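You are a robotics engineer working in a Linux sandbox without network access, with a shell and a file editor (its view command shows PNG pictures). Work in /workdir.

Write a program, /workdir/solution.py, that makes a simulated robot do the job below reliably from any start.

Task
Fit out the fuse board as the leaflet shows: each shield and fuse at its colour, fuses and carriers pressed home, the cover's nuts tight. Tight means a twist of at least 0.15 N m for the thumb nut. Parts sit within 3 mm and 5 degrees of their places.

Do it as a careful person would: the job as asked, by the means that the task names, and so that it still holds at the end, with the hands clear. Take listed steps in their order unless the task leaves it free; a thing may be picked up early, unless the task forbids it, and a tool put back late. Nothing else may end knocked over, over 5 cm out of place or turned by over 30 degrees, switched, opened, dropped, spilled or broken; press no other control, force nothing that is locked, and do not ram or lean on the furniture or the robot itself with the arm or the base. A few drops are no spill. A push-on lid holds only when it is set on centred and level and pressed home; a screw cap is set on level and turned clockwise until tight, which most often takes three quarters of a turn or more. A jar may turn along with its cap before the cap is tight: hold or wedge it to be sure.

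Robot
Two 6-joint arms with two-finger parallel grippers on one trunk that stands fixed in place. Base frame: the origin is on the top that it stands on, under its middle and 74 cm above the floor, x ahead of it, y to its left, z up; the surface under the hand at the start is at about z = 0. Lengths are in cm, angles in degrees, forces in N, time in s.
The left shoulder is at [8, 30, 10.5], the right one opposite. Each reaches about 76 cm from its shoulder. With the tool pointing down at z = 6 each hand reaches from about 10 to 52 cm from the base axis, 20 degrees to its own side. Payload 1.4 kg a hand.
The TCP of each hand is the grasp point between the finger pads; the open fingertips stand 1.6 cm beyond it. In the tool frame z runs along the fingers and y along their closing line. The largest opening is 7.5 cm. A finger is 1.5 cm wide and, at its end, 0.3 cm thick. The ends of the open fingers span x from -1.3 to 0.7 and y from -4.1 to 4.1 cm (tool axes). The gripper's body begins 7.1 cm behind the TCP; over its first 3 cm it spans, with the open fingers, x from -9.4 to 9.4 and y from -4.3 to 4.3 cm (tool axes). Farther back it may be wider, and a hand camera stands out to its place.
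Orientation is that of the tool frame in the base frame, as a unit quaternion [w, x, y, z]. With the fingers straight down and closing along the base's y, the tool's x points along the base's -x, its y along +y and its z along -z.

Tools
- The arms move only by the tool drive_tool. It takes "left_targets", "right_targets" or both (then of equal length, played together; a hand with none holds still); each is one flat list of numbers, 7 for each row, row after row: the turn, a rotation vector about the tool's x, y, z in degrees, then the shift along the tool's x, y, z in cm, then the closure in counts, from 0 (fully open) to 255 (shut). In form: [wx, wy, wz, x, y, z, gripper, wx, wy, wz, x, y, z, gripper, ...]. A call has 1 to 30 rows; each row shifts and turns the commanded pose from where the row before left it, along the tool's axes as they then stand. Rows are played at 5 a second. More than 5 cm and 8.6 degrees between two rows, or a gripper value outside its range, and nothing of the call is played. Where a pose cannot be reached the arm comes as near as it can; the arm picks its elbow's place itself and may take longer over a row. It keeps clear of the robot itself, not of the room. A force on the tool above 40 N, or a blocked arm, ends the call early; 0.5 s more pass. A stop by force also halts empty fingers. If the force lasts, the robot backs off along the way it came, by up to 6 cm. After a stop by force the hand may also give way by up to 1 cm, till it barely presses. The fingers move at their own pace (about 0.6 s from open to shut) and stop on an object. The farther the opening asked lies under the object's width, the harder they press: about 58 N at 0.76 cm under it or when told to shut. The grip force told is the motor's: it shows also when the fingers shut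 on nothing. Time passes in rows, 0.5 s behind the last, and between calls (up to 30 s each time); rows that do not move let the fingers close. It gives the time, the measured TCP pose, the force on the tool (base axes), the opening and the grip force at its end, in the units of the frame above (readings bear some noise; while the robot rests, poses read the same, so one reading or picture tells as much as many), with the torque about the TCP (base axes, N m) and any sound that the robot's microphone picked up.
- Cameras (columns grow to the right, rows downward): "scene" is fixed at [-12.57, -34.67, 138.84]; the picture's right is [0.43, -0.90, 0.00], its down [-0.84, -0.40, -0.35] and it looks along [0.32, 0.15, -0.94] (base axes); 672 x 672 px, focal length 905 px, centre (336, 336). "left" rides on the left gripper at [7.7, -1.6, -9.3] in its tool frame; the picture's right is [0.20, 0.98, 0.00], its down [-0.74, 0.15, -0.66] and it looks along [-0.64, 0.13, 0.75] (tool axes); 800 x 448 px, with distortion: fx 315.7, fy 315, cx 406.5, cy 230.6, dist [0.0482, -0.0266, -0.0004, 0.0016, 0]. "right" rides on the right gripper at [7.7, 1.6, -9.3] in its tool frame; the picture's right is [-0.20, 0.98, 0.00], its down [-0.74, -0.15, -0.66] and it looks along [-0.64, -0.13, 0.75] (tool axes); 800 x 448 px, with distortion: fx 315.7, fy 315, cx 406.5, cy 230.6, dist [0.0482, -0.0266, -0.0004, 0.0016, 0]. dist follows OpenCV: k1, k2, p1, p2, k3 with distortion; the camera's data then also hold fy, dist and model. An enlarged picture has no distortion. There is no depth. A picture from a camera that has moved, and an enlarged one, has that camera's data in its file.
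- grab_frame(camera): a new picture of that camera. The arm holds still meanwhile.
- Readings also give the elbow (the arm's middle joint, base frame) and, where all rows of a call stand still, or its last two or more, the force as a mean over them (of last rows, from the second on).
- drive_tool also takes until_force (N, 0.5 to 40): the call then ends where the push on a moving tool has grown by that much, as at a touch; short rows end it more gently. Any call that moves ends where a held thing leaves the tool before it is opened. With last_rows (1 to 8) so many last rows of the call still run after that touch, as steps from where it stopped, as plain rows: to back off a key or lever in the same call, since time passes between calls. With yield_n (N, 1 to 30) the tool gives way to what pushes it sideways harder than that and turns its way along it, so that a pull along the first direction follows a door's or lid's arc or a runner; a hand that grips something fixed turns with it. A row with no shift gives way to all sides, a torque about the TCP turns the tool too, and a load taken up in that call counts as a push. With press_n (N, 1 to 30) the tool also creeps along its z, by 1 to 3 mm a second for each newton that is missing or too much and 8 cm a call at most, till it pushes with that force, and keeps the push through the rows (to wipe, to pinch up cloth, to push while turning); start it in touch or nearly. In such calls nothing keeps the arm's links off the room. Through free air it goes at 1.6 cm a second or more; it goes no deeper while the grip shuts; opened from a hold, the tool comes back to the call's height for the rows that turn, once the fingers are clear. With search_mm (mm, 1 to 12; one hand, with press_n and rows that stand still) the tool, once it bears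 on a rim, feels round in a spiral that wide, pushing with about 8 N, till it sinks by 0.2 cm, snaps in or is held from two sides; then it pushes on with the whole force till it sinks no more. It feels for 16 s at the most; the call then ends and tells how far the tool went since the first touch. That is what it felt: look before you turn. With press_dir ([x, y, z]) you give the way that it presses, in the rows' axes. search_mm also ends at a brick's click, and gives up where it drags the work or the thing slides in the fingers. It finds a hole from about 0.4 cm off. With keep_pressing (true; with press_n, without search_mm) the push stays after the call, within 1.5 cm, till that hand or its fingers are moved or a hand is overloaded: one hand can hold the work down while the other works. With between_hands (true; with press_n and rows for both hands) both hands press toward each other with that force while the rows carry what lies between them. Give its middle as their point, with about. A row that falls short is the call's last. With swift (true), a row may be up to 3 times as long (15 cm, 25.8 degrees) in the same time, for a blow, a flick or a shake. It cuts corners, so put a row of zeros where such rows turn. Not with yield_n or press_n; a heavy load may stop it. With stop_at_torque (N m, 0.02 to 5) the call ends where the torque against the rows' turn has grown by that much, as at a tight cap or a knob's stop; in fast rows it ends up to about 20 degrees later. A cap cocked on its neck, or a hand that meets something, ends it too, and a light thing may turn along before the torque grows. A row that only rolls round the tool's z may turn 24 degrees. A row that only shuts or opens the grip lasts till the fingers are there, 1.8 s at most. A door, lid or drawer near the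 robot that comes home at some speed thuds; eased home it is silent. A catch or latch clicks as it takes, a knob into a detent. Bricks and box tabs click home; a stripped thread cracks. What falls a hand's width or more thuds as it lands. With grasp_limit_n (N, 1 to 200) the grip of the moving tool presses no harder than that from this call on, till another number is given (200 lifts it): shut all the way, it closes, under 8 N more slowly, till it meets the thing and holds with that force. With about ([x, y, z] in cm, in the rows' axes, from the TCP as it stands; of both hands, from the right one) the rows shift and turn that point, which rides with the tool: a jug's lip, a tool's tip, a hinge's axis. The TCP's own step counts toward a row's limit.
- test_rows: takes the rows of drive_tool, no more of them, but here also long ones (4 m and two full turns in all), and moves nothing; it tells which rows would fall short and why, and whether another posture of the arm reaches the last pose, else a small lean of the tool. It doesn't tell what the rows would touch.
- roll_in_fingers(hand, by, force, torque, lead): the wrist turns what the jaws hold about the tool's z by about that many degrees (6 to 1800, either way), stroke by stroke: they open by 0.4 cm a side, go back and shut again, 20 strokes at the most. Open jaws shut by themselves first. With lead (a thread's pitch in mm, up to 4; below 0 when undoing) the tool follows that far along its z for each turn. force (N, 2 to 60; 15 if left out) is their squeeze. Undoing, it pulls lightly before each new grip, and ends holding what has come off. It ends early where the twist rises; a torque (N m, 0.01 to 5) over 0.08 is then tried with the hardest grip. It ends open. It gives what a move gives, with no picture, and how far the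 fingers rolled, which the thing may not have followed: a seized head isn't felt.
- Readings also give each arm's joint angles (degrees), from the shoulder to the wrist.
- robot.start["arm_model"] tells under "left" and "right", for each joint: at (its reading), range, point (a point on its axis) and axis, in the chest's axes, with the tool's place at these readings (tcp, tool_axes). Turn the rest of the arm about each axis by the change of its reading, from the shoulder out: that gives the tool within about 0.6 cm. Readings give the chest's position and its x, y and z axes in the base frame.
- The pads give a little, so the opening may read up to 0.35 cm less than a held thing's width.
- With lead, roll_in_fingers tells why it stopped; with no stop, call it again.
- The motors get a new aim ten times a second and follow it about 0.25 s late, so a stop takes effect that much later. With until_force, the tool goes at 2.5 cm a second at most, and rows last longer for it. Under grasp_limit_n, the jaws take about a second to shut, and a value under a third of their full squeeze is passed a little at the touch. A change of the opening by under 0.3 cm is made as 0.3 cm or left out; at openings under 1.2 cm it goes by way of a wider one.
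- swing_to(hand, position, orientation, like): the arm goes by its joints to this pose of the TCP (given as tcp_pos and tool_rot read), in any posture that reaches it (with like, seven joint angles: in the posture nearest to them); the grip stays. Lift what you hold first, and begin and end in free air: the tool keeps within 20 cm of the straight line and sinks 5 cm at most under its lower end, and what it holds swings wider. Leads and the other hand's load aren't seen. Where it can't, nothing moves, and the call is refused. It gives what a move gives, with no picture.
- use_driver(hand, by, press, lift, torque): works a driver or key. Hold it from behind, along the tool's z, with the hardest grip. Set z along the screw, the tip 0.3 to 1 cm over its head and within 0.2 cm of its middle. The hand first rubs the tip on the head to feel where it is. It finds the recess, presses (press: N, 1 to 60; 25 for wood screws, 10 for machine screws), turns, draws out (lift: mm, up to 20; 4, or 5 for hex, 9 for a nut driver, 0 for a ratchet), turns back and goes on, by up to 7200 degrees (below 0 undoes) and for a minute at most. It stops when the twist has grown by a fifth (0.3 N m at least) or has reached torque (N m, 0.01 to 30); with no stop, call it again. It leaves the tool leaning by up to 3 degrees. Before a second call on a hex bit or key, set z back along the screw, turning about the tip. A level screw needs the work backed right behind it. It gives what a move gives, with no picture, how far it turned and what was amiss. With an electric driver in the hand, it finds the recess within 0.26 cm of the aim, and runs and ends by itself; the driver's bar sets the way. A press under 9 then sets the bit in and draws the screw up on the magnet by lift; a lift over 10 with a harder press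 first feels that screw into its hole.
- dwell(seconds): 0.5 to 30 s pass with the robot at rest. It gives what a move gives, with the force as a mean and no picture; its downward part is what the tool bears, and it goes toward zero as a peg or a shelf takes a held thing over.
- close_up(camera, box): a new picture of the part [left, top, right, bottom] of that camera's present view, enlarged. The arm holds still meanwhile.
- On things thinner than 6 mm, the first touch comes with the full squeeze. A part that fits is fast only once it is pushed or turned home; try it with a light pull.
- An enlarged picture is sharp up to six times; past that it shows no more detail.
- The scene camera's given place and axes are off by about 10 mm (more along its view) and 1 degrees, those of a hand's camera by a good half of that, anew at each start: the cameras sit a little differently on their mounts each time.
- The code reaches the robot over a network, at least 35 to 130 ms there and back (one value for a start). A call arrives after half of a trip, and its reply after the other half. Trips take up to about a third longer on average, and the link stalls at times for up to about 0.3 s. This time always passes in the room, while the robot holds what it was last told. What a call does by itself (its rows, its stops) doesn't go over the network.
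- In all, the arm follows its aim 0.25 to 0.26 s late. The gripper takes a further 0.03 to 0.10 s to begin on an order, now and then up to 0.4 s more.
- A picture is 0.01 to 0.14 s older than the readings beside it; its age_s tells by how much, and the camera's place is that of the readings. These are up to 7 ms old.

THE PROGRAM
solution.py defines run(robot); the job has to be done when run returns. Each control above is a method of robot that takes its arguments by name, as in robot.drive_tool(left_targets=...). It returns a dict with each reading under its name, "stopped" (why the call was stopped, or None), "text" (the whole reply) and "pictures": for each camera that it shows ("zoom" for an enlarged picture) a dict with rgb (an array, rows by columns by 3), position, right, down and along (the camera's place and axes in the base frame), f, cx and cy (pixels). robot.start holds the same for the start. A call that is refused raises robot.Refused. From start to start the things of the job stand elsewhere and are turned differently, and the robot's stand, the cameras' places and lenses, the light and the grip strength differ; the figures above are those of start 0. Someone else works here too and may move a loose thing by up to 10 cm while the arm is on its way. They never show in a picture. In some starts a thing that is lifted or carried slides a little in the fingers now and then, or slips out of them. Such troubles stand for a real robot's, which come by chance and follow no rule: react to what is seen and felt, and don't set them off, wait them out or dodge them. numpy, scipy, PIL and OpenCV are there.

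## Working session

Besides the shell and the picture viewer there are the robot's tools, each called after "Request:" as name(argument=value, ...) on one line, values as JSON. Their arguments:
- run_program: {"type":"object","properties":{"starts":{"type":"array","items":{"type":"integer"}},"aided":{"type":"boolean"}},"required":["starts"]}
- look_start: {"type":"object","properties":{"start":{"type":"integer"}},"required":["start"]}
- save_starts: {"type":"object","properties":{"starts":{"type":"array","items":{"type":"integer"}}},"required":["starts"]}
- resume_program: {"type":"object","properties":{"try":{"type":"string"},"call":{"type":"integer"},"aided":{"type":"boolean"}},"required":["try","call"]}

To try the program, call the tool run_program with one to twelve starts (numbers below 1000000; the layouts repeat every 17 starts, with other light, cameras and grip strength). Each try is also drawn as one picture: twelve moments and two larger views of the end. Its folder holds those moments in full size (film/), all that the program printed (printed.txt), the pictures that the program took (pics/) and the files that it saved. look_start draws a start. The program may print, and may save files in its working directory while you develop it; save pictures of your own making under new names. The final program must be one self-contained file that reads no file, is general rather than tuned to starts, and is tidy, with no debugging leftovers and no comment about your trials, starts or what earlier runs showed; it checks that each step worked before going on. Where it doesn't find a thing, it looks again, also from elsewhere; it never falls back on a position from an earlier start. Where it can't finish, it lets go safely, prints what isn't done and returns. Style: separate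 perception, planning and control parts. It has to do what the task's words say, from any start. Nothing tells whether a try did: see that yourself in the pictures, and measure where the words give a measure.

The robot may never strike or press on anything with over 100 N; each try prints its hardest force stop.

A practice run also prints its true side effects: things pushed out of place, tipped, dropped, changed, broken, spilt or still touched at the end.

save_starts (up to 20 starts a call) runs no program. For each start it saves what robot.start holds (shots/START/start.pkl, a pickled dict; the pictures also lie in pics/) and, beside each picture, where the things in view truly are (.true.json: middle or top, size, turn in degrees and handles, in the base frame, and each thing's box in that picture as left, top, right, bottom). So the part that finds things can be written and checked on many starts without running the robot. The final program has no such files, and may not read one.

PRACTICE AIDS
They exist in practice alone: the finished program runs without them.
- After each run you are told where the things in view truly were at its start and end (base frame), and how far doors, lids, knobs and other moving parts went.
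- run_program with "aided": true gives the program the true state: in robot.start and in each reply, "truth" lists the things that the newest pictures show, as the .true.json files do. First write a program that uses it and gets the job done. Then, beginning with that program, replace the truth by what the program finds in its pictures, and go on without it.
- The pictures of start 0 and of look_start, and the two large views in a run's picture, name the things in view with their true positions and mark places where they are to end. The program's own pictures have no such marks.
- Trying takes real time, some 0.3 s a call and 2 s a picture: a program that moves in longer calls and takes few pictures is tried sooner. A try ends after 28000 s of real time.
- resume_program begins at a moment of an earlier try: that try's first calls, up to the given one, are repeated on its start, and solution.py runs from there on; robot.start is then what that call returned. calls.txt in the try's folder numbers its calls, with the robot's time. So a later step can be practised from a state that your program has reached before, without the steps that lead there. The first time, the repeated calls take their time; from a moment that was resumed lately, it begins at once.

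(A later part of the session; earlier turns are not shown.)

```bash
cd /workdir; cat src/60_job.py
```

```text
# ======================================================================================
# The job
# ======================================================================================

LIGHT_SQUEEZE, SQUEEZE, HARDEST_SQUEEZE = 18, 40, 200
SNUG, TIGHT = 0.12, 0.4    # twists as they are read, with the joints' friction in them
MOST_TURNS = 9
PUSH, HARD_PUSH = 22, 30
ATTEMPTS = 12
# Where to try next, along the board's axes, when a thing catches on its way down.
OFFSETS = (0.13, 0.1) * np.array([(0, 0), (1, 0), (-1, 0), (0, 1), (0, -1), (1, 1), (-1, -1), (1, -1), (-1, 1),
                                  (2, 0), (-2, 0), (0, 2), (0, -2), (2, 1), (-2, -1), (2, -1), (-2, 1), (3, 0), (-3, 0)])


class Job:
    """Goes through the leaflet's steps, checks each one, and tries again where one goes wrong."""

    def __init__(self, robot):
        self.robot, calibration = robot, Calibration()
        self.arms = [Arm(robot, side, calibration) for side in ("left", "right")]
        self.world = World(calibration)
        self.scout = Scout(robot, self.world, self.arms)
        self.planner = Planner(self.world, self.arms)

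    @property
    def holder(self):
        return next((arm for arm in self.arms if arm.held), None)

    def go(self, arm, goal):
        if np.abs(arm.posture - goal).max() > 1.5:
            for posture in self.planner.route(arm, goal):
                arm.follow([posture], 2.5 if arm.held else 3.5)

    def park(self, but=None):
        for arm in self.arms:
            if arm is not but and not arm.parked:
                self.go(arm, PARKED)
                arm.get_in_step()

    def travel(self, arm, goal):
        """Parks the other arm, then takes this one to a posture."""
        if goal is None:
            raise Setback("the %s arm doesn't reach that far" % arm.side)
        self.park(arm)
        self.go(arm, goal)

    # Finding things

    def survey(self):
        for arm in self.arms:
            arm.get_in_step()
            arm.follow([swung(0), PARKED], rest=2)
            self.scout.fingers(arm)
        views = [self.scout.overview()]
        for arm in self.arms:
            arm.follow([swung(35)])
        views.append(self.scout.overview())
        found = max((found for view in views for found in detect(Plan(view, 3.5), BOARD, [])), key=lambda each: each.score)
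        self.world.calibration.set_board(found.pose)
        for arm in self.arms:
            arm.follow([PARKED])
            arm.open_to(WIDEST)
        for arm in sorted(self.arms, key=lambda each: norm(found.pose[:3, 3] - each.kin.foot)):
            towards = self.world.board[:3, 3] - arm.kin.foot
            for aside, yaw, doubt in ((0, 0, 4), (-20, 40, 1.5), (20, -40, 1.5)):
                arm.follow([lookout(arm, bearing(towards) + aside, np.clip(norm(towards) - 8, 18, 25), yaw)], rest=2)
                self.scout.board(arm, doubt=doubt)
            arm.follow([PARKED])
        self.scout.align(views, found.pose)
        self.world.leaflet = max((find_leaflet(view, self.world.board) for view in views), key=lambda each: each.score).pose
        for view in views:
            self.world.observe(view)

    def searches(self, near):
        """Looks for loose things from one place after another, beginning round a place where one was."""
        for arm in self.arms:
            if near is not None and norm(arm.tool[:3, 3] - near) < 25:
                self.scout.everything(arm)
                yield
        for angle in (-80, 35):
            for arm in self.arms:
                self.go(arm, swung(angle))
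            self.world.observe(self.scout.overview())
            yield
        for arm in sorted(self.arms, key=lambda each: -each.kin.foot[1] if near is None else norm(each.kin.foot - near)):
            for azimuth, radius, yaw in ((65, 19, -85), (5, 19, -85), (-50, 22, 0), (-65, 19, 85), (-5, 19, 85), (50, 22, 0), (0, 22, 0)):
                self.travel(arm, lookout(arm, azimuth, radius, yaw))
                self.scout.everything(arm)
                yield

    def find(self, kind):
        """The loose things of a kind; searches if none is known."""
        lost = self.world.loose(kind)
        searches = self.searches(lost[0].place if lost else None)
        while not any(thing.score > 0.2 for thing in self.world.loose(kind)):
            if next(searches, "done"):
                raise Setback("the %s can't be found" % kind.name)
        return [thing for thing in self.world.loose(kind) if thing.score > 0.2]

    # Taking things and laying them down

    def fetch(self, seat):
        """Takes a thing for a seat, or first the fuse that lies on it."""
        things = self.find(seat.kind)
        if self.planner.robot_near(np.array([thing.place for thing in things]), 16):
            self.park()
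        thing, move = self.planner.choose(things, seat)
        for lap in range(4):
            arm = move.arm
            self.travel(arm, self.planner.backed_off(arm, taking_pose(thing.pose, move.grip), LOOK_HEIGHT))
            arm.open_to(move.opening)
            expected = thing.place
            self.scout.surroundings(arm, thing.place, thing.kind.half.max() + 6)
            if not self.scout.thing(arm, thing, 1.5):
                thing.score = 0
                raise Setback("the %s isn't where it was" % thing.kind.name)
            burden = self.world.burden(thing)
            if burden:
                thing, move = self.planner.choose([burden], None)
            elif lap < 2 and not self.planner.still_good(thing, move):
                thing, move = self.planner.choose([thing], seat if thing.kind is seat.kind else None)
            elif norm(thing.place - expected) < 2.5:
                return self.take(thing, move)

    def take(self, thing, move):
        arm, name = move.arm, thing.kind.name
        for _ in range(4):
            ready = raised(taking_pose(thing.pose, move.grip), READY)
            if close(arm.tool, ready, 0.25, 3):
                break
            arm.glide(ready, 1.5)
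            if not self.scout.thing(arm, thing, 0.8):
                thing.score = 0
                raise Setback("the %s has gone" % name)
        if self.reach_round(arm, thing, move.grip):
            hold = inverse(arm.tool) @ stepped(thing.pose, (0, 0, 0, 0, 0, move.grip.skew))
            arm.shut(SQUEEZE)
            if -0.4 < arm.opening - move.grip.width < 0.3 + 0.06 * abs(move.grip.skew):
                arm.held, arm.hold, arm.droop, arm.tries, thing.held = thing, hold, 0.0, 0, True
                arm.glide(ready, 0.6)
                if not self.scout.held(arm, move.grip.skew):
                    raise Setback("the %s doesn't show in the hand" % name)
                return
            arm.open_to(move.opening)
        self.planner.avoid(arm, taking_pose(thing.pose, move.grip), 14)
        arm.glide(ready)
        raise Setback("the fingers didn't get hold of the %s" % name)

    @staticmethod
    def reach_round(arm, thing, grip):
        """Brings the open fingers down round a thing. Beside a fuse they feel for the table, to get their depth right."""
        pose, eye = taking_pose(thing.pose, grip), (arm.tool @ arm.mount)[:3, 3]
        if thing.kind.family == "fuse" and thing.on_table:
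            table = raised(pose, -carry(pose, finger_points(2.0))[:, 2].min())
            arm.glide(raised(table, 0.6), 0.7)
            early = arm.lower(raised(table, -1.5), give=0.55) - 1.5
            if early > 0.9:
                return False
            thing.pose = shifted(thing.pose, (eye - thing.place) * early / (eye - thing.place)[2])
            pose = taking_pose(thing.pose, grip)
        arm.glide(pose, 0.7)
        stays = arm.tool[2, 3] - pose[2, 3]
        if stays > 0.6:
            return False
        arm.settle(raised(pose, stays if stays > 0.25 else 0), 0.07, 2)
        return True

    def let_go(self, arm, play, lift):
        thing, pose = arm.held, arm.tool @ arm.hold
        arm.open_to(arm.opening + play)
        thing.take(Fit(pose, None, 0.9))
        arm.held, thing.held = None, False
        arm.rise(lift)
        return thing

    def lay_down(self, arm):
        """Lays the held thing on a bare place from which it can be taken to its seat."""
        thing = arm.held
        seat = next(seat for seat in seats() if seat.kind is thing.kind and seat.name not in self.world.filled)
        for _ in range(3):
            cost, pose = self.planner.setting_down(arm, thing, inverse(arm.hold), arm.opening, seat)
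            if pose is None:
                raise Setback("there is no place to lay the %s" % thing.kind.name)
            self.travel(arm, self.planner.backed_off(arm, pose @ levelled(thing.kind, inverse(arm.hold)), LOOK_HEIGHT))
            self.scout.surroundings(arm, pose[:3, 3], thing.kind.half.max() + 5)
            if clearance(carry(pose, skin(thing.kind)), self.planner.soft_bodies()) > 0.5:
                break
        self.scout.held(arm)
        pose = pose @ levelled(thing.kind, inverse(arm.hold))
        pose = raised(pose, -carry(pose, arm.points())[:, 2].min())
        arm.glide(raised(pose, 1.2), 1.2)
        arm.lower(raised(pose, -0.8))
        self.let_go(arm, 1.0, READY)

    # Fitting things

    def bring(self, arm, seat):
        """Carries the held thing over its seat. Gives its pose on the board, or None if the grip doesn't suit."""
        grip = inverse(arm.hold)
        cost, home = self.planner.seating(arm, seat, grip, arm.opening, self.planner.hard_bodies())
        if cost == NEVER:
            return None
        self.travel(arm, arm.kin.solve(raised(home @ levelled(seat.kind, grip), seat.entry + 0.6)))
        return inverse(self.world.board) @ home

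    def line_up(self, arm, seat, home, height):
        """Brings the held thing to a height right over its home, by eye. Gives the tool's pose for home."""
        for _ in range(4):
            board = self.scout.board(arm, home[:3, 3])
            if not self.scout.held(arm):
                raise Setback("the %s has left the hand" % seat.kind.name)
            pose = board @ home @ levelled(seat.kind, inverse(arm.hold))
            lined_up = close(arm.tool, raised(pose, height), 0.25, 1.5)
            arm.settle(raised(pose, height))
            if lined_up:
                break
        return pose

    def feel_in(self, arm, seat, home, enough, push=0):
        """Lowers the held thing to within enough of its home, trying a little to each side where it catches.

        A push fit gets its push once the thing is that far down.
        """
        for offsets in np.split(OFFSETS, [1, 5, 9, 13]):
            pose, height = self.line_up(arm, seat, home, seat.entry), seat.entry
            for offset in offsets:
                aim = shifted(pose, self.world.board[:3, :2] @ offset)
                arm.settle(raised(aim, height), 0.04)
                stays = arm.lower(raised(aim, -0.1)) - 0.1
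                if push and stays < enough:
                    arm.press(-Z * push)
                    arm.press(-Z * 3)
                    stays = arm.tool[2, 3] - aim[2, 3]
                if stays < (0.3 if push else enough):
                    return
                height = stays + 0.45
                arm.glide(raised(arm.tool, 0.45), 0.4)
            arm.glide(raised(arm.tool, seat.entry - height))
        raise Setback("the %s won't go on" % seat.kind.name)

    def is_home(self, arm, thing, home):
        """Looks whether a thing is home, from two more places if it doesn't seem so."""
        start, thing.score = arm.tool, 0
        for yaw in (0, 35, -35):
            posture = self.planner.backed_off(arm, stepped(start, (0, 0, 0, 0, 0, yaw)), 3) if yaw else arm.posture
            if posture is not None:
                self.go(arm, posture)
                off = self.scout.seated(arm, thing, home)
                if off is not None and norm(off[:3]) < (0.15 if thing.kind in FUSES else 0.28) and norm(off[3:]) < 4.5:
                    return True
        return False

    def confirm(self, arm, thing, seat, home):
        if not self.is_home(arm, thing, home):
            raise Setback("the %s isn't home" % seat.name)
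        self.world.fit_in(thing, seat, home)

    def put_shield(self, arm, seat, home):
        self.feel_in(arm, seat, home, 0.35)
        self.confirm(arm, self.let_go(arm, 1.0, 3.8), seat, home)

    def put_fuse(self, arm, seat, home):
        """The clips leave no room for the fingers: the fuse is started in them and pushed home with the fingertips."""
        self.start_fuse(arm, seat, home)
        start, middle = arm.tool, (arm.tool @ arm.hold)[:3, 3]
        tips = frame(middle - start[:3, 2] * (seat.kind.height + FINGERTIP), start[:3, :3])
        thing = self.let_go(arm, 0.9, 0.9 + seat.kind.height)
        for force in (PUSH, HARD_PUSH):
            arm.glide(raised(tips, 0.8))
            arm.open_to(0)
            arm.settle(raised(tips, 0.15))
            arm.press(-Z * force)
            arm.press(-Z * 0)
            arm.glide(raised(arm.tool, 1.8))
            arm.open_to(5)
            if self.is_home(arm, thing, home):
                return self.world.fit_in(thing, seat, home)
        raise Setback("the %s isn't home" % seat.name)

    def start_fuse(self, arm, seat, home):
        """Feels for the top of the clips, then pushes the held fuse in till the fingertips meet them."""
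        top = mouth(seat.kind)
        pose = self.line_up(arm, seat, home, seat.entry)
        self.scout.deepen(arm, np.clip(arm.lower(raised(pose, top - 1.2), 0.2) - 1.2, -0.7, 0.5))
        for along in (0, 0, 0.1, -0.1):
            arm.glide(raised(arm.tool, 0.7), 0.4)
            aim = shifted(self.line_up(arm, seat, home, top + 0.55), self.world.board[:3, 1] * along)
            for height in (0.3, 0.1):
                arm.settle(raised(aim, top + height), 0.035)
            arm.press(-Z * PUSH)
            arm.press(-Z * 2)
            off = self.scout.seated(arm, arm.held, home)
            if off is not None and off[2] < top - 0.2:
                return
        raise Setback("the %s won't start in its clips" % seat.name)

    def put_carrier(self, arm, seat, home):
        self.feel_in(arm, seat, home, 1.0, PUSH)
        self.confirm(arm, self.let_go(arm, 1.4, 2.6), seat, home)

    def put_cover(self, arm, seat, home):
        self.feel_in(arm, seat, home, 0.35)
        self.confirm(arm, self.let_go(arm, 1.4, 2.6), seat, home)

    def put_nut(self, arm, seat, home):
        self.level_nut(arm, seat, shifted(home, (-0.36 * home[0, 3], 0, 0)))
        self.feel_in(arm, seat._replace(entry=1.1), raised(home, THREAD), 0.27)
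        thing, place = arm.held, (arm.tool @ arm.hold)[:3, 3] - Z * THREAD
        first, last = self.planner.stroke(arm, place)
        angle = norm(step_between(first, last)[3:])
        self.let_go(arm, 1.2, 0)
        for turned in np.arange(0, MOST_TURNS * 360, max(angle, 30)):
            self.grip_nut(arm, raised(first, 0.2 * (turned < 720)), LIGHT_SQUEEZE)
            arm.glide(raised(last, -0.1))
            if (arm.twist > SNUG or turned > (MOST_TURNS - 2) * 360) and self.tighten(arm, first, last):
                arm.open_to(4.5)
                arm.rise(2.2)
                return self.world.fit_in(thing, seat, home)
        arm.open_to(4.5)
        raise Setback("the %s doesn't get tight" % seat.name)

    def level_nut(self, arm, seat, perch):
        """Stands the nut on the cover and takes it anew, so that it sits level and at a known depth in the fingers."""
        pose = self.line_up(arm, seat, perch, seat.entry)
        arm.lower(raised(pose, -1.1), 0.25)
        nut = arm.tool @ arm.hold
        place = np.r_[nut[:2, 3], (pose @ arm.hold)[2, 3]]
        self.grip_nut(arm, nut_grip(place, bearing(arm.tool[:3, 1]) - 90), SQUEEZE)
        arm.hold = inverse(arm.tool) @ upright(place, bearing(nut[:3, 0]))
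        arm.rise(seat.entry)

    @staticmethod
    def grip_nut(arm, pose, squeeze):
        arm.open_to(3.4)
        arm.glide(pose)
        if norm(step_between(arm.tool, pose)[:3]) > 0.15:
            arm.get_in_step()
            arm.settle(pose, 0.08, 2)
        arm.shut(squeeze)
        if not 1.7 < arm.opening < 2.6:
            arm.open_to(4.5)
            raise Setback("the fingers didn't shut on the nut as they should")

    def tighten(self, arm, first, last):
        """Turns a nut on in small steps with the hardest grip. Tells whether it has got tight."""
        share, most = 4 / norm(step_between(first, last)[3:]), 0
        for _ in range(4):
            self.grip_nut(arm, first, HARDEST_SQUEEZE)
            for step in range(1, 9):
                arm.glide(blend(first, last, min(1, step * share)))
                most = max(most, arm.twist)
                if most > TIGHT:
                    return True
            if most < SNUG:
                break
        return most > 0.75 * TIGHT

    # Going through the steps

    def recover(self):
        """Gets the arms back under control and clear, and notes a thing that has left the hand."""
        for arm in self.arms:
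            if not arm.in_step:
                arm.get_in_step()
            if arm.held and not self.scout.held(arm):
                self.let_go(arm, 1.0, 0).score = 0
            if not arm.parked:
                arm.rise(3)

    def fill(self, seat):
        """Goes on till a seat has its thing."""
        for attempt in range(ATTEMPTS):
            try:
                if attempt:
                    self.recover()
                if self.holder is None:
                    self.fetch(seat)
                arm = self.holder
                if arm is not None:
                    arm.tries += 1
                    home = self.bring(arm, seat) if arm.held.kind is seat.kind and arm.tries <= 2 else None
                    if home is not None:
                        return getattr(self, "put_" + seat.kind.family)(arm, seat, home)
                    self.lay_down(arm)
            except Setback as setback:
                print("Trying again:", setback)
        raise Setback("the %s couldn't be fitted" % seat.name)

    def stand_clear(self):
        """Lays down what is still held and parks the arms."""
        for arm in self.arms:
            try:
                if arm.held:
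                    self.lay_down(arm)
                self.go(arm, PARKED)
            except Setback as setback:
                print("Not parked:", setback)


def run(robot):
    job = Job(robot)
    try:
        job.survey()
        for seat in seats():
            job.fill(seat)
    except Setback as setback:
        print("Stopped:", setback)
    job.stand_clear()
    undone = [seat.name for seat in seats() if seat.name not in job.world.filled]
    print("Not done: " + ", ".join(undone) if undone else "The fuse board is fitted out.")
```

```bash
cd /workdir; cat src/00_head.py src/10_geometry.py src/22_things.py | grep -v '^\s*$'
```

```text
"""Fits out the fuse board: shields, fuses, carriers, cover and thumb nuts, in the leaflet's order.
The file has five parts: geometry, models, perception, planning and control, followed by the job
that ties them together. Lengths are in cm, angles in degrees, forces in N and torques in N m.
"""
import bisect
import itertools
import math
from collections import namedtuple
from functools import lru_cache
import cv2
import numpy as np
from scipy.spatial import ConvexHull
from scipy.spatial.transform import Rotation
class Setback(Exception):
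    """A step didn't work out."""
# ======================================================================================
# Geometry
# ======================================================================================
X, Y, Z = np.eye(3)
DOWN = np.diag([-1.0, 1.0, -1.0])
def unit(v):
    v = np.asarray(v, float)
    return v / np.maximum(np.linalg.norm(v, axis=-1, keepdims=True), 1e-9)
def dot(a, b):
    return (a * b).sum(-1)
def norm(v):
    return float(np.linalg.norm(v))
def wrap(angle, period=360):
    return (angle + period / 2) % period - period / 2
def bearing(v):
    return math.degrees(math.atan2(v[1], v[0]))
def turn(vector):
    """Rotation matrix of a rotation vector."""
    return cv2.Rodrigues(np.radians(np.asarray(vector, float)))[0]
def turn_of(rotation):
    """Rotation vector of a rotation matrix."""
    return np.degrees(Rotation.from_matrix(rotation).as_rotvec())
def squared_up(rotation):
    u, _, v = np.linalg.svd(rotation)
    return u @ v
def frame(place=(0, 0, 0), rotation=None):
    pose = np.eye(4)
    pose[:3, 3] = place
    if rotation is not None:
        pose[:3, :3] = rotation
    return pose
def upright(place, yaw):
    return frame(place, turn(Z * yaw))
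def inverse(pose):
    return frame(-pose[:3, :3].T @ pose[:3, 3], pose[:3, :3].T)
def carry(pose, points):
    return np.asarray(points, float) @ pose[:3, :3].T + pose[:3, 3]
def shifted(pose, shift):
    return frame(pose[:3, 3] + shift, pose[:3, :3])
def raised(pose, height):
    return shifted(pose, Z * height)
def stepped(pose, step):
    """The pose after a shift and a turn (six numbers) along its own axes."""
    return pose @ frame(step[:3], turn(step[3:]))
def step_between(first, second):
    change = inverse(first) @ second
    return np.r_[change[:3, 3], turn_of(change[:3, :3])]
def close(first, second, distance, angle):
    step = step_between(first, second)
    return norm(step[:3]) < distance and norm(step[3:]) < angle
def blend(first, second, share):
    return stepped(first, step_between(first, second) * share)
def tool_turn(yaw, pitch=0, roll=0):
    """Fingers down, turned by yaw, then leant about the closing line (pitch) and across it (roll)."""
    return turn(Z * yaw) @ DOWN @ turn(Y * pitch) @ turn(X * roll)
class Solid:
    """A convex body, given by its corners and by the planes of its faces."""
    def __init__(self, corners, planes=None):
        self.corners = np.asarray(corners, float)
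        if planes is None:
            planes = np.unique(ConvexHull(self.corners).equations.round(6), axis=0)
        self.planes = planes
        self.middle = self.corners.mean(0)
        self.radius = np.linalg.norm(self.corners - self.middle, axis=1).max()
    @classmethod
    def box(cls, low, high):
        planes = np.c_[np.vstack([np.eye(3), -np.eye(3)]), np.r_[-np.array(high), low]]
        return cls(list(itertools.product(*zip(low, high))), planes)
    @classmethod
    def rod(cls, start, end, radius):
        rim = radius * circle(np.subtract(end, start), 12)
        return cls(np.vstack([rim + start, rim + end]))
    def at(self, pose):
        normals = self.planes[:, :3] @ pose[:3, :3].T
        return Solid(carry(pose, self.corners), np.c_[normals, self.planes[:, 3] - normals @ pose[:3, 3]])
    def depths(self, points):
        """How far points lie outside the body; negative inside."""
        return (points @ self.planes[:, :3].T + self.planes[:, 3]).max(1)
    def hides(self, eye, points, grow=0.0):
        """Whether the body, grown a little, lies between the eye and each point."""
        room = grow - self.planes[:, 3] - self.planes[:, :3] @ eye
        rate = (points - eye) @ self.planes[:, :3].T
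        rate[rate == 0] = 1e-12
        share = room / rate
        enter = np.where(rate < 0, share, 0).max(1)
        leave = np.where(rate > 0, share, 1).min(1)
        return enter < np.minimum(leave, 1)
def circle(axis, count):
    """Unit vectors spread evenly round an axis."""
    axis = unit(axis)
    first = unit(np.cross(axis, (0.6, 0.48, 0.64)))
    angles = np.arange(count)[:, None] * 2 * np.pi / count
    return first * np.cos(angles) + np.cross(axis, first) * np.sin(angles)
def hidden(solids, eye, points, grow=0.0):
    covered = np.zeros(len(points), bool)
    for solid in solids:
        covered |= solid.hides(eye, points, grow)
    return covered
def clearance(points, solids, enough=3.0):
    """The least distance from points to bodies, as far as it is under enough."""
    least = enough
    for solid in solids:
        near = points[np.abs(points - solid.middle).max(1) < solid.radius + enough]
        if len(near):
            least = min(least, solid.depths(near).min())
    return least
COLOURS = ("white", "blue", "red", "green")
TINTS = {"white": (1, 1, 1), "blue": (-0.5, -0.3, 0.8), "red": (0.8, -0.45, -0.4), "green": (-0.6, 0.7, -0.3),
         "cream": (0.6, 0.55, -0.3), "brass": (0.5, 0.1, -0.85), "wood": (0.5, 0.0, -0.85), "dark": (-1, -1, -1)}
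# The board's frame: the origin on the table under the middle of the slots, x from white to green.
SLOT_PITCH = 3.4
BOARD_TOP = 4.2
PEDESTAL_TOP = 5.9
STUD_X = 8.3
PILLAR_TOP = 8.63
STUD_TOP = 10.14
CLIP_FLOOR = 6.12
CARRIER_LEVEL = 6.8
COVER_LEVEL = 8.3
NUT_LEVEL = 9.82
THREAD = 0.48    # how far a nut is screwed down from where its thread takes
SHIELD_HALF = np.array([1.45, 2.65, 0.5])
CARRIER_HALF = np.array([1.36, 2.3, 1.59])
COVER_HALF = np.array([9.6, 3.47, 2.6])
COVER_PLATE = 0.85
NUT_HALF = np.array([1.05, 1.05, 0.7])
REST_HALF = np.array([7.5, 2.8, 1.15])
FUSE_SIZES = {"white": (0.3175, 1.15), "blue": (0.52, 1.3), "red": (0.635, 1.45), "green": (0.835, 1.75)}
def slot_x(slot):
    return (slot - 1.5) * SLOT_PITCH
def mouth(kind):
    """How far above its seat a fuse lies on its clips before it is pressed in."""
    return 0.35 + 0.6 * kind.half[0]
def board_shape():
    shape = Shape()
    for slot, step in enumerate([(1, 1, 1), (-0.1, 0.35, 0.93), (1, 0, 0), (-0.2, 0.95, 0.2)]):
        x = slot_x(slot)
        shape.patch((x - 1.3, -5.52), (x + 1.3, -4.71), BOARD_TOP + 0.02, (12, 4), step)
        shape.box((x - 1, -1.9, BOARD_TOP - 1), (x + 1, 1.9, PEDESTAL_TOP), (5, 8, 0), ANY, 0.2, False, weight=0.3)
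    shape.box((-12.11, -7.5, 0.1), (16.93, 7.5, 1.14), (40, 24, 2), (0.3, -0.2, -0.9), 0.15)
    shape.box((-10.18, -5.76, 1.14), (14.96, 5.76, BOARD_TOP), (40, 20, 4), (-1, -0.9, -0.6), 0.46)
    shape.box((10.9, -3, BOARD_TOP), (13.9, 3, 5.11), (8, 16, 2), (1, 1, 0.8), 0.12)
    shape.box((11.8, -1.79, 5.11), (12.97, -0.44, 6.14), (4, 4, 2), (0, -1, -0.8), 0.15)
    for x in (-STUD_X, STUD_X):
        shape.rod((x, 0, BOARD_TOP), (x, 0, PILLAR_TOP), 0.56, 10, ANY)
        shape.rim((x, 0, PILLAR_TOP), Z, 0.56, 16, ANY, 0.05)
        shape.rod((x, 0, PILLAR_TOP), (x, 0, STUD_TOP - 0.1), 0.25, 6, ANY)
    return shape
def shield_shape(colour):
    shape, step = Shape(), TINTS[colour]
    (width, length, height), inner_width, inner_length, radius = SHIELD_HALF, 1.07, 1.97, 0.08
    shape.box(-SHIELD_HALF, SHIELD_HALF, (12, 20, 4), step, radius, solid=False)
    for sign in (-1, 1):
        xs, ys = sorted((sign * inner_width, sign * width)), sorted((sign * inner_length, sign * length))
        shape.solids.append(Solid.box((xs[0], -length, -height), (xs[1], length, height)))
        shape.solids.append(Solid.box((-width, ys[0], -height), (width, ys[1], height)))
        x, y = sign * (inner_width + radius), sign * (inner_length + radius)
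        for up in (-1, 1):
            z = up * (height - radius)
            shape.edge((x, -inner_length, z), (x, inner_length, z), Z * up, -X * sign, 14, step, radius)
            shape.edge((-inner_width, y, z), (inner_width, y, z), Z * up, -Y * sign, 8, step, radius)
    return shape
def fuse_shape(colour):
    shape, step = Shape(), TINTS[colour]
    radius, length = FUSE_SIZES[colour]
    body = length - 0.5
    shape.rod(-Y * body, Y * body, radius - 0.02, 14, step)
    for way in (-Y, Y):
        shape.rod(way * body, way * length, radius, 3, ANY, 0.5)
        shape.rim(way * length, way, radius, 24, ANY, 0.05, weight=0.5)
        shape.band(way * body, way, radius, 28, step)
    return shape
def carrier_shape():
    shape = Shape()
    shape.box(-CARRIER_HALF, CARRIER_HALF, (12, 20, 14), TINTS["cream"], 0.08)
    return shape
def cover_shape():
    """The cover is clear; its dark frames, its handle and its holes show."""
    shape, step = Shape(), (-0.3, -0.68, -0.68)
    length, width, height = COVER_HALF
    shape.box((-length, -width, 0.71), (length, width, COVER_PLATE), (30, 12, 0), step, 0.03, False, False)
    shape.patch((-9.02, -2.89), (9.02, 2.89), COVER_PLATE, (30, 10), step, -1)
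    shape.box((-2.465, -0.565, COVER_PLATE), (2.465, 0.565, height), (14, 4, 4), step, 0.15)
    for sign in (-1, 1):
        for x, y, z, side in ((length, width, 0.71, -Z), (9.5, 3.35, -1.96, Z), (9.5, 3.35, -height, -Z)):
            shape.edge((-x, sign * y, z), (x, sign * y, z), Y * sign, side, 24, step, style=PAINT)
            shape.edge((sign * x, -y, z), (sign * x, y, z), X * sign, side, 10, step, style=PAINT)
        shape.rim(np.array([sign * STUD_X, 0, 0.8]), Z, 0.34, 12, TINTS["dark"], style=PAINT, weight=0.5)
    return shape
def nut_shape():
    shape, step = Shape(), TINTS["brass"]
    knurls, top, underside = 1.16, Z * NUT_HALF[2], -Z * 0.25
    shape.rod(underside, top, knurls, 6, step, 0.5)
    shape.rim(underside, -Z, knurls, 36, step, 0.02, weight=0.5)
    shape.rim(top, Z, knurls, 36, step, 0.02, weight=0.5)
    shape.rim(top, Z, knurls, 36, ANY, style=PAINT, weight=0.5)
    shape.rim(top, Z, 0.3, 24, ANY, style=PAINT)
    return shape
def rest_shape():
    shape = Shape()
    length, width, height = REST_HALF
    shape.box(-REST_HALF, (length, width, 1.1 - height), (30, 12, 2), TINTS["wood"], 0.1)
    return shape
def leaflet_shape():
    """The leaflet stands like a tent; its printed face looks along -y."""
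    shape = Shape()
    half, foot, top = 21.0, 9.65, np.array([0, 3.6, 26.5])
    low, rise = np.array([0, -foot, 0]), unit(top + Y * foot)
    facing = np.cross(X, rise)
    shape.edge(low - X * half, low + X * half, facing, -rise, 60, (1, 1, 0.7), style=PAINT)
    for side in (-X, X):
        shape.edge(low + side * half, low + side * half + rise * 16, facing, side, 20, (1, 1, 0.7), style=PAINT)
    shape.solids.append(Solid([corner + side * half for corner in (low, top, Y * foot) for side in (-X, X)]))
    return shape
class Kind:
    """One sort of thing: its shape, its colour, and how high its middle is when it lies on the table."""
    def __init__(self, family, colour, shape, half, count=1):
        self.family, self.colour, self.shape, self.half, self.count = family, colour, shape, np.array(half), count
        self.name = "%s %s" % (colour, family) if family in ("shield", "fuse") else family
        self.height = 0.0 if family in ("board", "leaflet") else self.half[2]
        self.depth_doubt = 0.6 if family in ("fuse", "nut") else 0    # the height of small things can't be told so well
        self.flat = 10 if self.depth_doubt else math.degrees(0.38 / self.half.max())    # the slope that passes for level
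        self.solids = shape.solids if family in ("board", "leaflet", "shield") else [Solid.box(-self.half, self.half)]
        if family == "cover":
            self.solids = [Solid.box(-self.half, (*self.half[:2], COVER_PLATE))] + shape.solids
BOARD = Kind("board", "brown", board_shape(), (14.5, 7.5, 5))
LEAFLET = Kind("leaflet", "white", leaflet_shape(), (21, 9.65, 13))
REST = Kind("rest", "wood", rest_shape(), REST_HALF)
SHIELDS = [Kind("shield", colour, shield_shape(colour), SHIELD_HALF) for colour in COLOURS]
FUSES = [Kind("fuse", colour, fuse_shape(colour), np.array(FUSE_SIZES[colour])[[0, 1, 0]]) for colour in COLOURS]
CARRIER = Kind("carrier", "cream", carrier_shape(), CARRIER_HALF, 4)
COVER = Kind("cover", "dark", cover_shape(), COVER_HALF)
NUT = Kind("nut", "brass", nut_shape(), NUT_HALF, 2)
LOOSE = [REST, COVER, CARRIER, *SHIELDS, NUT, *FUSES]
# A finger in the tool frame, from its tip back: z, x of its front edge, x of its back edge, thickness.
FINGER = np.array([(1.62, 0.71, -0.65, 0.3), (-1.19, 0.7, -2.85, 0.77), (-4.5, 0.76, -5.4, 2.13),
                   (-7.1, 0.76, -7.4, 2.13)])
FINGERTIP = FINGER[0, 0]
WIDEST = 7.5
@lru_cache(64)
def finger_shape(opening):
    shape, step = Shape(), TINTS["dark"]
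    for sign in (-1, 1):
        def at(x, thickness, z):
            return np.array([x, sign * (opening / 2 + thickness), z])
        inward = -Y * sign
        shape.edge(at(0.71, 0, 1.4), at(0.65, 0, -1), inward, X, 12, step)
        shape.edge(at(0.45, 0, 1.6), at(-0.8, 0, 1.43), inward, Z, 8, step)
        shape.edge(at(-0.8, 0, 1.38), at(-5.03, 0.17, -4), inward, unit((-1, 0, 0.6)), 30, step)
        shape.edge(at(0.7, 0.32, 1.4), at(0.72, 0.77, -1.19), unit((0, sign, 0.2)), X, 16, step)
        shape.edge(at(0.72, 0.77, -1.19), at(0.76, 2.13, -4.5), unit((0, sign, 0.4)), X, 16, step)
    return shape
@lru_cache(64)
def hand_solids(opening):
    """The fingers and the gripper's body in the tool frame, for what they hide from a camera."""
    solids = [Solid.box((-9.4, -4.3, -22), (1.0, 4.3, -7.1))]
    for sign, pair in itertools.product((-1, 1), zip(FINGER, FINGER[1:])):
        solids.append(Solid([(x, sign * (opening / 2 + out), z) for z, front, back, thickness in pair
                             for x in (front, back) for out in (0, thickness)]))
    return solids
@lru_cache(64)
def finger_points(opening):
    """Points on the fingers' surface, close together near the tips."""
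    points = []
    for z in (FINGERTIP, 1.2, 0.7, 0.1, -0.5, -1.2, -2, -3, -4, -5, -6):
        front, back, thickness = (np.interp(-z, -FINGER[:, 0], FINGER[:, k]) for k in (1, 2, 3))
        points += [(x, sign * (opening / 2 + out), z) for x in np.linspace(back, front, 3 + int((front - back) / 0.9))
                   for out in (0, thickness) for sign in (-1, 1)]
    return np.array(points)
def grid(*ranges):
    return np.array(list(itertools.product(*ranges)), float)
def body_points(camera):
    """Points on the gripper's body and on the camera that rides at the given place."""
    body = grid(np.linspace(-9.4, 0.8, 7), np.linspace(-4.3, 4.3, 6), (-7.1, -10))
    wrist = grid((-8.4, -4.4, -0.4), (-4, 0, 4), (-14, -18, -22, -26))
    lens = grid((-1.7, 0, 1.7), (-1.7, 0, 1.7), (-2, 0, 2)) + camera
    return np.vstack([body, wrist, lens, np.linspace((0, 0, -12), camera, 6)])
```

```bash
cd /workdir; cat src/38_scout.py src/50_control.py | grep -v '^\s*$'
```

```text
NEARLY_KNOWN = spread_of(0.6, 0.6, 0.6, 2, 2, 2)
IN_HAND = spread_of(0.4, 0.4, 0.4, 6, 6, 6)
LEVEL = spread_of(0.4, 0.4, 0.4, 0.02, 0.02, 5)
def zoom_for(arm, place, size):
    """The enlargement at which something size cm across fills most of the hand camera's picture."""
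    return float(np.clip(1.1 * norm(place - (arm.tool @ arm.mount)[:3, 3]) / size, 1, 4.5))
class Scout:
    """Takes the pictures, and keeps the world and the calibration in line with them."""
    def __init__(self, robot, world, arms):
        self.robot, self.world, self.arms = robot, world, arms
        self.scene_pose = camera_pose(robot.start["pictures"]["scene"])
    def overview(self):
        """A sharp picture from the scene camera."""
        whole = self.robot.grab_frame(camera="scene")["pictures"]["scene"]
        part = whole["rgb"].shape[0] // 3
        view = stitch(whole, [[self.robot.close_up(camera="scene", box=[x, y, x + part, y + part])["pictures"]["zoom"]
                               for x in range(0, 3 * part, part)] for y in range(0, 3 * part, part)])
        view.pose = self.scene_pose
        view.blocks = POLE + [body for arm in self.arms
                              for body in arm.kin.stand() + arm.kin.links(arm.posture) + arm.blocks()]
        return view
    def align(self, views, seen):
        """Corrects the scene camera's pose by the board, which its views show at seen."""
        board = self.world.board
        found = fit(views, BOARD.shape, board, camera_doubt(self.scene_pose, board, 1.5), 0.3, start=seen)
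        self.scene_pose = board @ inverse(found.pose) @ self.scene_pose
        for view in views:
            view.pose = self.scene_pose
    def fingers(self, arm):
        """Measures how the hand's camera sits, by the fingers at three openings."""
        shots = []
        for width, zoom in ((WIDEST, 1.0), (4.5, 1.6), (2.0, 2.5)):
            arm.open_to(width)
            shots.append((arm.look(zoom, carry(arm.tool, -Z)), round(arm.opening, 2)))
        mount, score = find_mount(shots, arm.nominal_mount)
        if score > 0.6:
            arm.mount = mount
        return score > 0.6
    @staticmethod
    def learn(arm, views, found, height=None):
        """Lets the calibration learn from a fit, and gives the fit's pose as it then stands."""
        relative = inverse(views[0].pose) @ found.pose
        arm.learn(views, found, height)
        return views[0].pose @ relative
    def board(self, arm, spot=None, doubt=1.0):
        """The board's pose as the arm sees it from where it is, the sharpest round a spot on the board."""
        guess = self.world.board
        views = [arm.look(zoom_for(arm, guess[:3, 3], 26), guess[:3, 3])]
        if spot is not None:
            place = carry(guess, spot)
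            views.append(arm.look(zoom_for(arm, place, 9), place))
        blocks = self.world.fitted_bodies() + arm.load()
        found = fit(views, BOARD.shape, guess, NEARLY_KNOWN * doubt ** 2, 0.3, blocks)
        if found.score < 0.55 or doubt > 1:
            poses = [stepped(guess, (0, 0, z * doubt, 0, 0, yaw * doubt)) for z in (-0.5, 0, 0.5) for yaw in (-1.5, 0, 1.5)]
            other = locate(views, BOARD.shape, poses, 1.5 * doubt, NEARLY_KNOWN * doubt ** 2, blocks, 4, 0.2)
            found = max(found, other, key=lambda each: each.score)
        if found.score < 0.4:
            raise Setback("the board doesn't show where it should")
        return self.learn(arm, views, found)
    def thing(self, arm, thing, radius):
        """Measures a loose thing that lies within radius of its known place. Tells whether it is there."""
        kind, search = thing.kind, SEARCHES[thing.kind.family]
        view = arm.look(zoom_for(arm, thing.place, 2 * (kind.half.max() + radius)), thing.place)
        blocks = self.world.fixtures()
        poses = [stepped(thing.pose, (0, 0, 0, 0, 0, yaw)) for yaw in ((0,) if kind is NUT else (0, -6, 6))]
        spread = ANY_SLOPE if kind.family == "fuse" else ROUGHLY_FLAT
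        found = locate([view], kind.shape, poses, radius, spread, blocks, 3, min(search.grain, 0.12))
        if found.score < search.enough:
            return False
        flat = slope(straightened(kind, found.pose)) < kind.flat
        if flat and kind.family == "fuse":
            found = fit([view], kind.shape, upright(found.pose[:3, 3], bearing(found.pose[:3, 1]) - 90), LEVEL, 0.1, blocks)
        elif flat and abs(found.pose[2, 3] - kind.height) < 0.9:
            found = found._replace(pose=self.learn(arm, [view], found, kind.height))
        thing.take(grounded(kind, found, view, kind.depth_doubt))
        return True
    def surroundings(self, arm, place, radius):
        """Looks for loose things within radius of a place."""
        self.world.observe(arm.look(zoom_for(arm, place, 1.6 * radius), place), place, radius)
    def everything(self, arm):
        """Looks for loose things in all that the hand's camera shows, quarter by quarter."""
        for across, down in itertools.product((-0.6, 0.6), (-0.35, 0.35)):
            view = arm.look(1.7, carry(arm.tool @ arm.mount, np.array([across, down, 1]) * 20))
            self.world.observe(view, view.eye, 40)
    def held(self, arm, skew=0):
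        """Measures how the thing in the hand sits, also where it has slid. Tells whether it shows there."""
        kind, tool = arm.held.kind, arm.tool
        guess = tool @ arm.hold
        view = arm.look(zoom_for(arm, guess[:3, 3], 2 * kind.half.max() + 1.5), guess[:3, 3])
        poses = [stepped(guess, (0, 0, 0, 0, 0, -share * skew)) for share in ((0, 0.5, 1) if skew else (0,))]
        spread = LEVEL if kind is NUT or kind.family == "fuse" and by_the_ends(arm.hold) else IN_HAND
        found = max((fit([view], kind.shape, pose, spread, reach) for pose in poses for reach in (0.12, 0.3)),
                    key=lambda each: each.score)
        for turns in ([Y * 0], [axis * angle for axis in (X, Z) for angle in (-4, 4)],
                      [Y * angle for angle in (-16, -8, 8, 16)], [Y * angle for angle in (-45, -35, -25, 25, 35, 45)]):
            if found.score < 0.78:
                poses = [frame(guess[:3, 3], tool[:3, :3] @ turn(each) @ arm.hold[:3, :3]) for each in turns]
                other = locate([view], kind.shape, poses, 1.6, spread, (), len(poses), 0.08, tool[:3, 1])
                found = other if other.score > found.score + 0.08 else found
        if found.score < 0.52:
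            return False
        across = unit(np.cross(guess[:3, 3] - view.eye, tool[:3, 1]))
        if abs(across @ (found.pose[:3, 3] - guess[:3, 3])) < 0.2:
            arm.droop = np.clip(found.pose[2, 3] - guess[2, 3], -kind.depth_doubt, kind.depth_doubt)
        arm.hold = inverse(tool) @ found.pose
        self.deepen(arm, arm.droop)
        return True
    @staticmethod
    def deepen(arm, drop):
        """Takes the held thing to hang lower than it seemed, on the same line of sight."""
        pose = arm.tool @ arm.hold
        sight = pose[:3, 3] - (arm.tool @ arm.mount)[:3, 3]
        arm.hold = inverse(arm.tool) @ shifted(pose, sight * drop / max(-sight[2], 3))
    def seated(self, arm, thing, home):
        """How a thing that was let go at its home is shifted and turned from there; None if it doesn't show."""
        kind = thing.kind
        home = self.board(arm, home[:3, 3]) @ (upright(home[:3, 3], 0) if kind.family == "fuse" else home)
        view = arm.look(zoom_for(arm, home[:3, 3], 2 * kind.half.max() + 2.5), home[:3, 3])
        sight = np.abs(carry(inverse(home), view.eye)[:2])
        turns = (8, 0.02, 0.02) if kind.family == "fuse" else (2, 2, 2)
        spread = spread_of(*np.where(sight == sight.max(), 0.005, 0.3), 0.3, *turns)
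        blocks = self.world.fixtures() if kind.family in ("shield", "carrier") else []
        poses = [raised(home, height) for height in (0, 0.35, 0.7)]
        if kind.family == "fuse":
            poses += [stepped(home, (0, 0, 0.35, tilt, 0, 0)) for tilt in (-12, 12)]
        found = max((fit([view], kind.shape, pose, spread, 0.15, blocks) for pose in poses), key=lambda each: each.score)
        if found.score < 0.5:
            return None
        thing.take(found)
        return step_between(home, found.pose)
# ======================================================================================
# Control
# ======================================================================================
class Arm:
    """Moves one arm in true coordinates, making up for its joints' errors, friction and softness."""
    def __init__(self, robot, side, calibration):
        self.robot, self.side, self.calibration = robot, side, calibration
        self.kin = Kinematics(robot.start, side)
        self.lag = {way: np.array([0.2, 0.45, 0.5, 0.45, 0.25, 0.35]) for way in (-1, 1)}
        self.heading = np.zeros(6)
        self.closure, self.held, self.hold, self.droop, self.tries = 0, None, None, 0.0, 0
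        self.read(robot.start)
        self.nominal_mount = inverse(self.kin.pose(self.joints)) @ camera_pose(robot.start["pictures"][side])
        self.mount, self.body = self.nominal_mount, body_points(self.nominal_mount[:3, 3])
        self.aim, self.push, self.in_step = self.joints, np.zeros(6), False
    def read(self, reply):
        """Takes the joint angles from a reply, sharpened by the pose that it tells."""
        joints = np.array(reply[self.side + "_joint angles"])[JOINTS]
        pose, jacobian = self.kin.jacobian(joints)
        told = Rotation.from_quat(np.roll(reply[self.side + "_tool_rot"], -1)).as_matrix()
        error = np.r_[reply[self.side + "_tcp_pos"] - pose[:3, 3], turn_of(told @ pose[:3, :3].T)]
        weighted = jacobian.T / np.repeat([0.008, 0.04], 3) ** 2
        self.joints = joints + np.linalg.solve(weighted @ jacobian + np.eye(6) / 0.03 ** 2, weighted @ error)
        self.opening = reply[self.side + "_grip_width"]
        self.force = np.array(reply.get(self.side + "_mean force", reply[self.side + "_ft_force"]))
        self.twist = reply[self.side + "_wrist_torque"][2]
    def bend(self, joints, heading):
        return self.calibration.bend(self.side, self.kin, joints, heading)
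    @property
    def posture(self):
        return self.joints + self.bend(self.joints, self.heading)
    @property
    def tool(self):
        return self.kin.pose(self.posture)
    @property
    def parked(self):
        return np.abs(self.posture - PARKED).max() < 10
    def rows(self, aims, pace, angle=8.0):
        """drive_tool's rows through some joint aims, at most pace cm and angle degrees apart."""
        rows = []
        for first, second in zip([self.aim + self.push] + aims, aims):
            for count in itertools.count(1 + int(np.abs(second - first).max() / angle)):
                poses = [self.kin.pose(joints) for joints in np.linspace(first, second, count + 1)]
                steps = [step_between(*pair) for pair in zip(poses, poses[1:])]
                if all(norm(step[:3]) <= pace and norm(step[3:]) <= angle for step in steps):
                    break
            rows += [[*step[3:].tolist(), *step[:3].tolist(), self.closure] for step in steps]
        return rows
    def targets(self, rows):
        return {self.side + "_targets": [value for row in rows for value in row]}
    def may_go(self, path):
        """Whether the robot's guard against meeting itself would let the arm come down through some postures."""
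        aims = [tucked(self.aim), tucked(path[0])] + [posture - self.bend(posture, np.zeros(6)) for posture in path]
        try:
            return "fall short" not in self.robot.test_rows(**self.targets(self.rows(aims, 25, 50)))["text"]
        except self.robot.Refused:
            return False
    def drive(self, aims, pace=3.5, rest=1, **options):
        """Plays joint aims and then rests for some rows."""
        rows = self.rows(aims, pace) + [[0] * 6 + [self.closure]] * rest
        for first in range(0, len(rows), 30):
            reply = self.robot.drive_tool(**self.targets(rows[first:first + 30]), **options)
            self.read(reply)
            if reply["stopped"] or "out of reach" in reply["text"]:
                self.aim, self.push, self.in_step = self.joints, np.zeros(6), False
                raise Setback("the %s arm stopped: %s" % (self.side, reply["stopped"] or "out of reach"))
    def get_in_step(self):
        """Gives the arm an absolute aim where it stands, so that its aim is known again."""
        pose = self.kin.pose(self.joints)
        orientation = np.roll(Rotation.from_matrix(pose[:3, :3]).as_quat(), 1)
        try:
            reply = self.robot.swing_to(hand=self.side, position=pose[:3, 3].tolist(), orientation=orientation.tolist(),
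                                        like=np.insert(self.joints, 2, 0).tolist())
        except self.robot.Refused:
            return
        self.aim, self.push, self.in_step = self.joints, np.zeros(6), not reply["stopped"]
        self.read(reply)
    def follow(self, path, pace=3.5, rest=1, **options):
        """Goes through true postures. Each joint that has to move is led by as much as it trails."""
        aims, aim, last, heading = [], self.aim, self.posture, self.heading
        for posture in path:
            moving = np.abs(posture - last) > 0.035
            heading = np.where(moving, np.sign(posture - last), heading)
            lead = np.where(heading > 0, self.lag[1], -self.lag[-1])
            aim = np.where(moving, posture - self.bend(posture, heading) + lead, aim)
            aim = np.clip(aim, self.kin.limits[:, 0] + 0.3, self.kin.limits[:, 1] - 0.3)
            last = np.where(moving, posture, last)
            aims.append(aim)
        self.heading = heading
        self.drive(aims, pace, rest, **options)
        self.aim, self.push = aim, np.zeros(6)
        if np.abs(aim - self.joints).max() > 6:
            self.aim, self.in_step = self.joints, False
            raise Setback("the %s arm didn't get where it was sent" % self.side)
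    def line(self, pose, spacing):
        start, posture, path = self.tool, self.posture, []
        step = step_between(start, pose)
        count = max(1, math.ceil(max(norm(step[:3]) / spacing, norm(step[3:]) / 6)))
        for share in np.arange(1, count + 1) / count:
            posture = self.kin.solve(stepped(start, step * share), posture)
            if posture is None or np.abs(posture - np.clip(posture, *self.kin.limits.T)).max() > 3:
                raise Setback("the %s arm can't reach along a line" % self.side)
            path.append(posture)
        return path
    def glide(self, pose, pace=1.0, rest=1):
        """Goes straight to a pose, pace cm in a row."""
        self.follow(self.line(pose, pace), max(3 * pace, 1.5), rest)
    def learn_lag(self, before):
        """Notes how far the joints that were last led in free air came to rest behind their aims."""
        for joint in np.flatnonzero(np.abs(self.aim - before) > 1e-6):
            way = int(self.heading[joint])
            trail = np.clip(way * (self.aim[joint] - self.joints[joint]), 0, 1.3)
            self.lag[way][joint] += 0.7 * (trail - self.lag[way][joint])
    def settle(self, pose, tolerance=0.05, tries=3):
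        """Creeps onto a nearby pose in free air."""
        for _ in range(tries):
            if close(self.tool, pose, tolerance, 15 * tolerance):
                return
            before = self.aim
            self.glide(pose)
            self.learn_lag(before)
    def rise(self, height):
        """Goes straight up by a height, or by as much of it as the arm reaches."""
        for share in (1, 0.6, 0.3):
            pose = raised(self.tool, height * share)
            if self.kin.margin(self.kin.solve(pose, self.posture)) > 0.5:
                return self.glide(pose, 0.7)
    def lower(self, pose, stride=0.35, give=0.38):
        """Sinks straight to a pose, unless something holds the tool up. Tells how far above the pose it stays."""
        height = self.tool[2, 3] - pose[2, 3]
        for level in np.linspace(height, 0, 2 + int(abs(height) / stride))[1:]:
            self.glide(raised(pose, level), 0.4)
            before, height = height, self.tool[2, 3] - pose[2, 3]
            if height - level > give and before - height < 0.4 * stride:
                break
        return height
    def press(self, force, steps=5):
        """Leans on what the tool touches with a force (base axes), by bending the joints' springs."""
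        jacobian = self.kin.jacobian(self.joints)[1][:3]
        push = np.degrees(jacobian.T @ force / 100) / STIFFNESS
        self.drive([self.aim + self.push + (push - self.push) * (k + 1) / steps for k in range(steps)], 3.5, 2)
        self.push = push
    def open_to(self, width):
        self.closure = float(np.clip(255 * (1 - width / WIDEST), 0, 255))
        self.drive([], rest=2)
    def shut(self, squeeze):
        self.closure = 255
        self.drive([], rest=3, grasp_limit_n=squeeze)
    def blocks(self):
        tool = self.tool
        return [solid.at(tool) for solid in hand_solids(round(self.opening, 2))]
    def load(self):
        return [solid.at(self.tool @ self.hold) for solid in self.held.kind.solids] if self.held else []
    def points(self):
        """Points on the hand and on what it holds, in the tool frame."""
        load = [carry(self.hold, skin(self.held.kind))] if self.held else []
        return np.vstack([self.body, finger_points(round(self.opening, 1))] + load)
    def look(self, zoom=1.0, at=None):
        """A view from the hand's camera, enlarged round a point."""
        lens = self.robot.start["pictures"][self.side]
        size, centre = np.array(lens["rgb"].shape[1::-1]), np.array([lens["cx"], lens["cy"]])
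        if at is not None:
            ray = carry(inverse(self.tool @ self.mount), at)
            centre = centre + lens["f"] * ray[:2] / max(ray[2], 1)
        half = size / 2 / zoom
        centre = np.clip(centre, half, size - half)
        picture = self.robot.close_up(camera=self.side, box=np.r_[centre - half, centre + half].tolist())["pictures"]["zoom"]
        view = View(picture["rgb"], picture["f"], (picture["cx"], picture["cy"]), camera_pose(picture))
        self.update(view)
        return view
    def update(self, *views):
        """Puts views that were taken at the present posture where the calibration now has them."""
        for view in views:
            view.pose, view.blocks = self.tool @ self.mount, self.blocks()
    def learn(self, views, seen, height=None):
        learnt = self.calibration.learn(self.side, self.kin, self.joints, self.heading, seen, height)
        self.update(*views)
        return learnt
```

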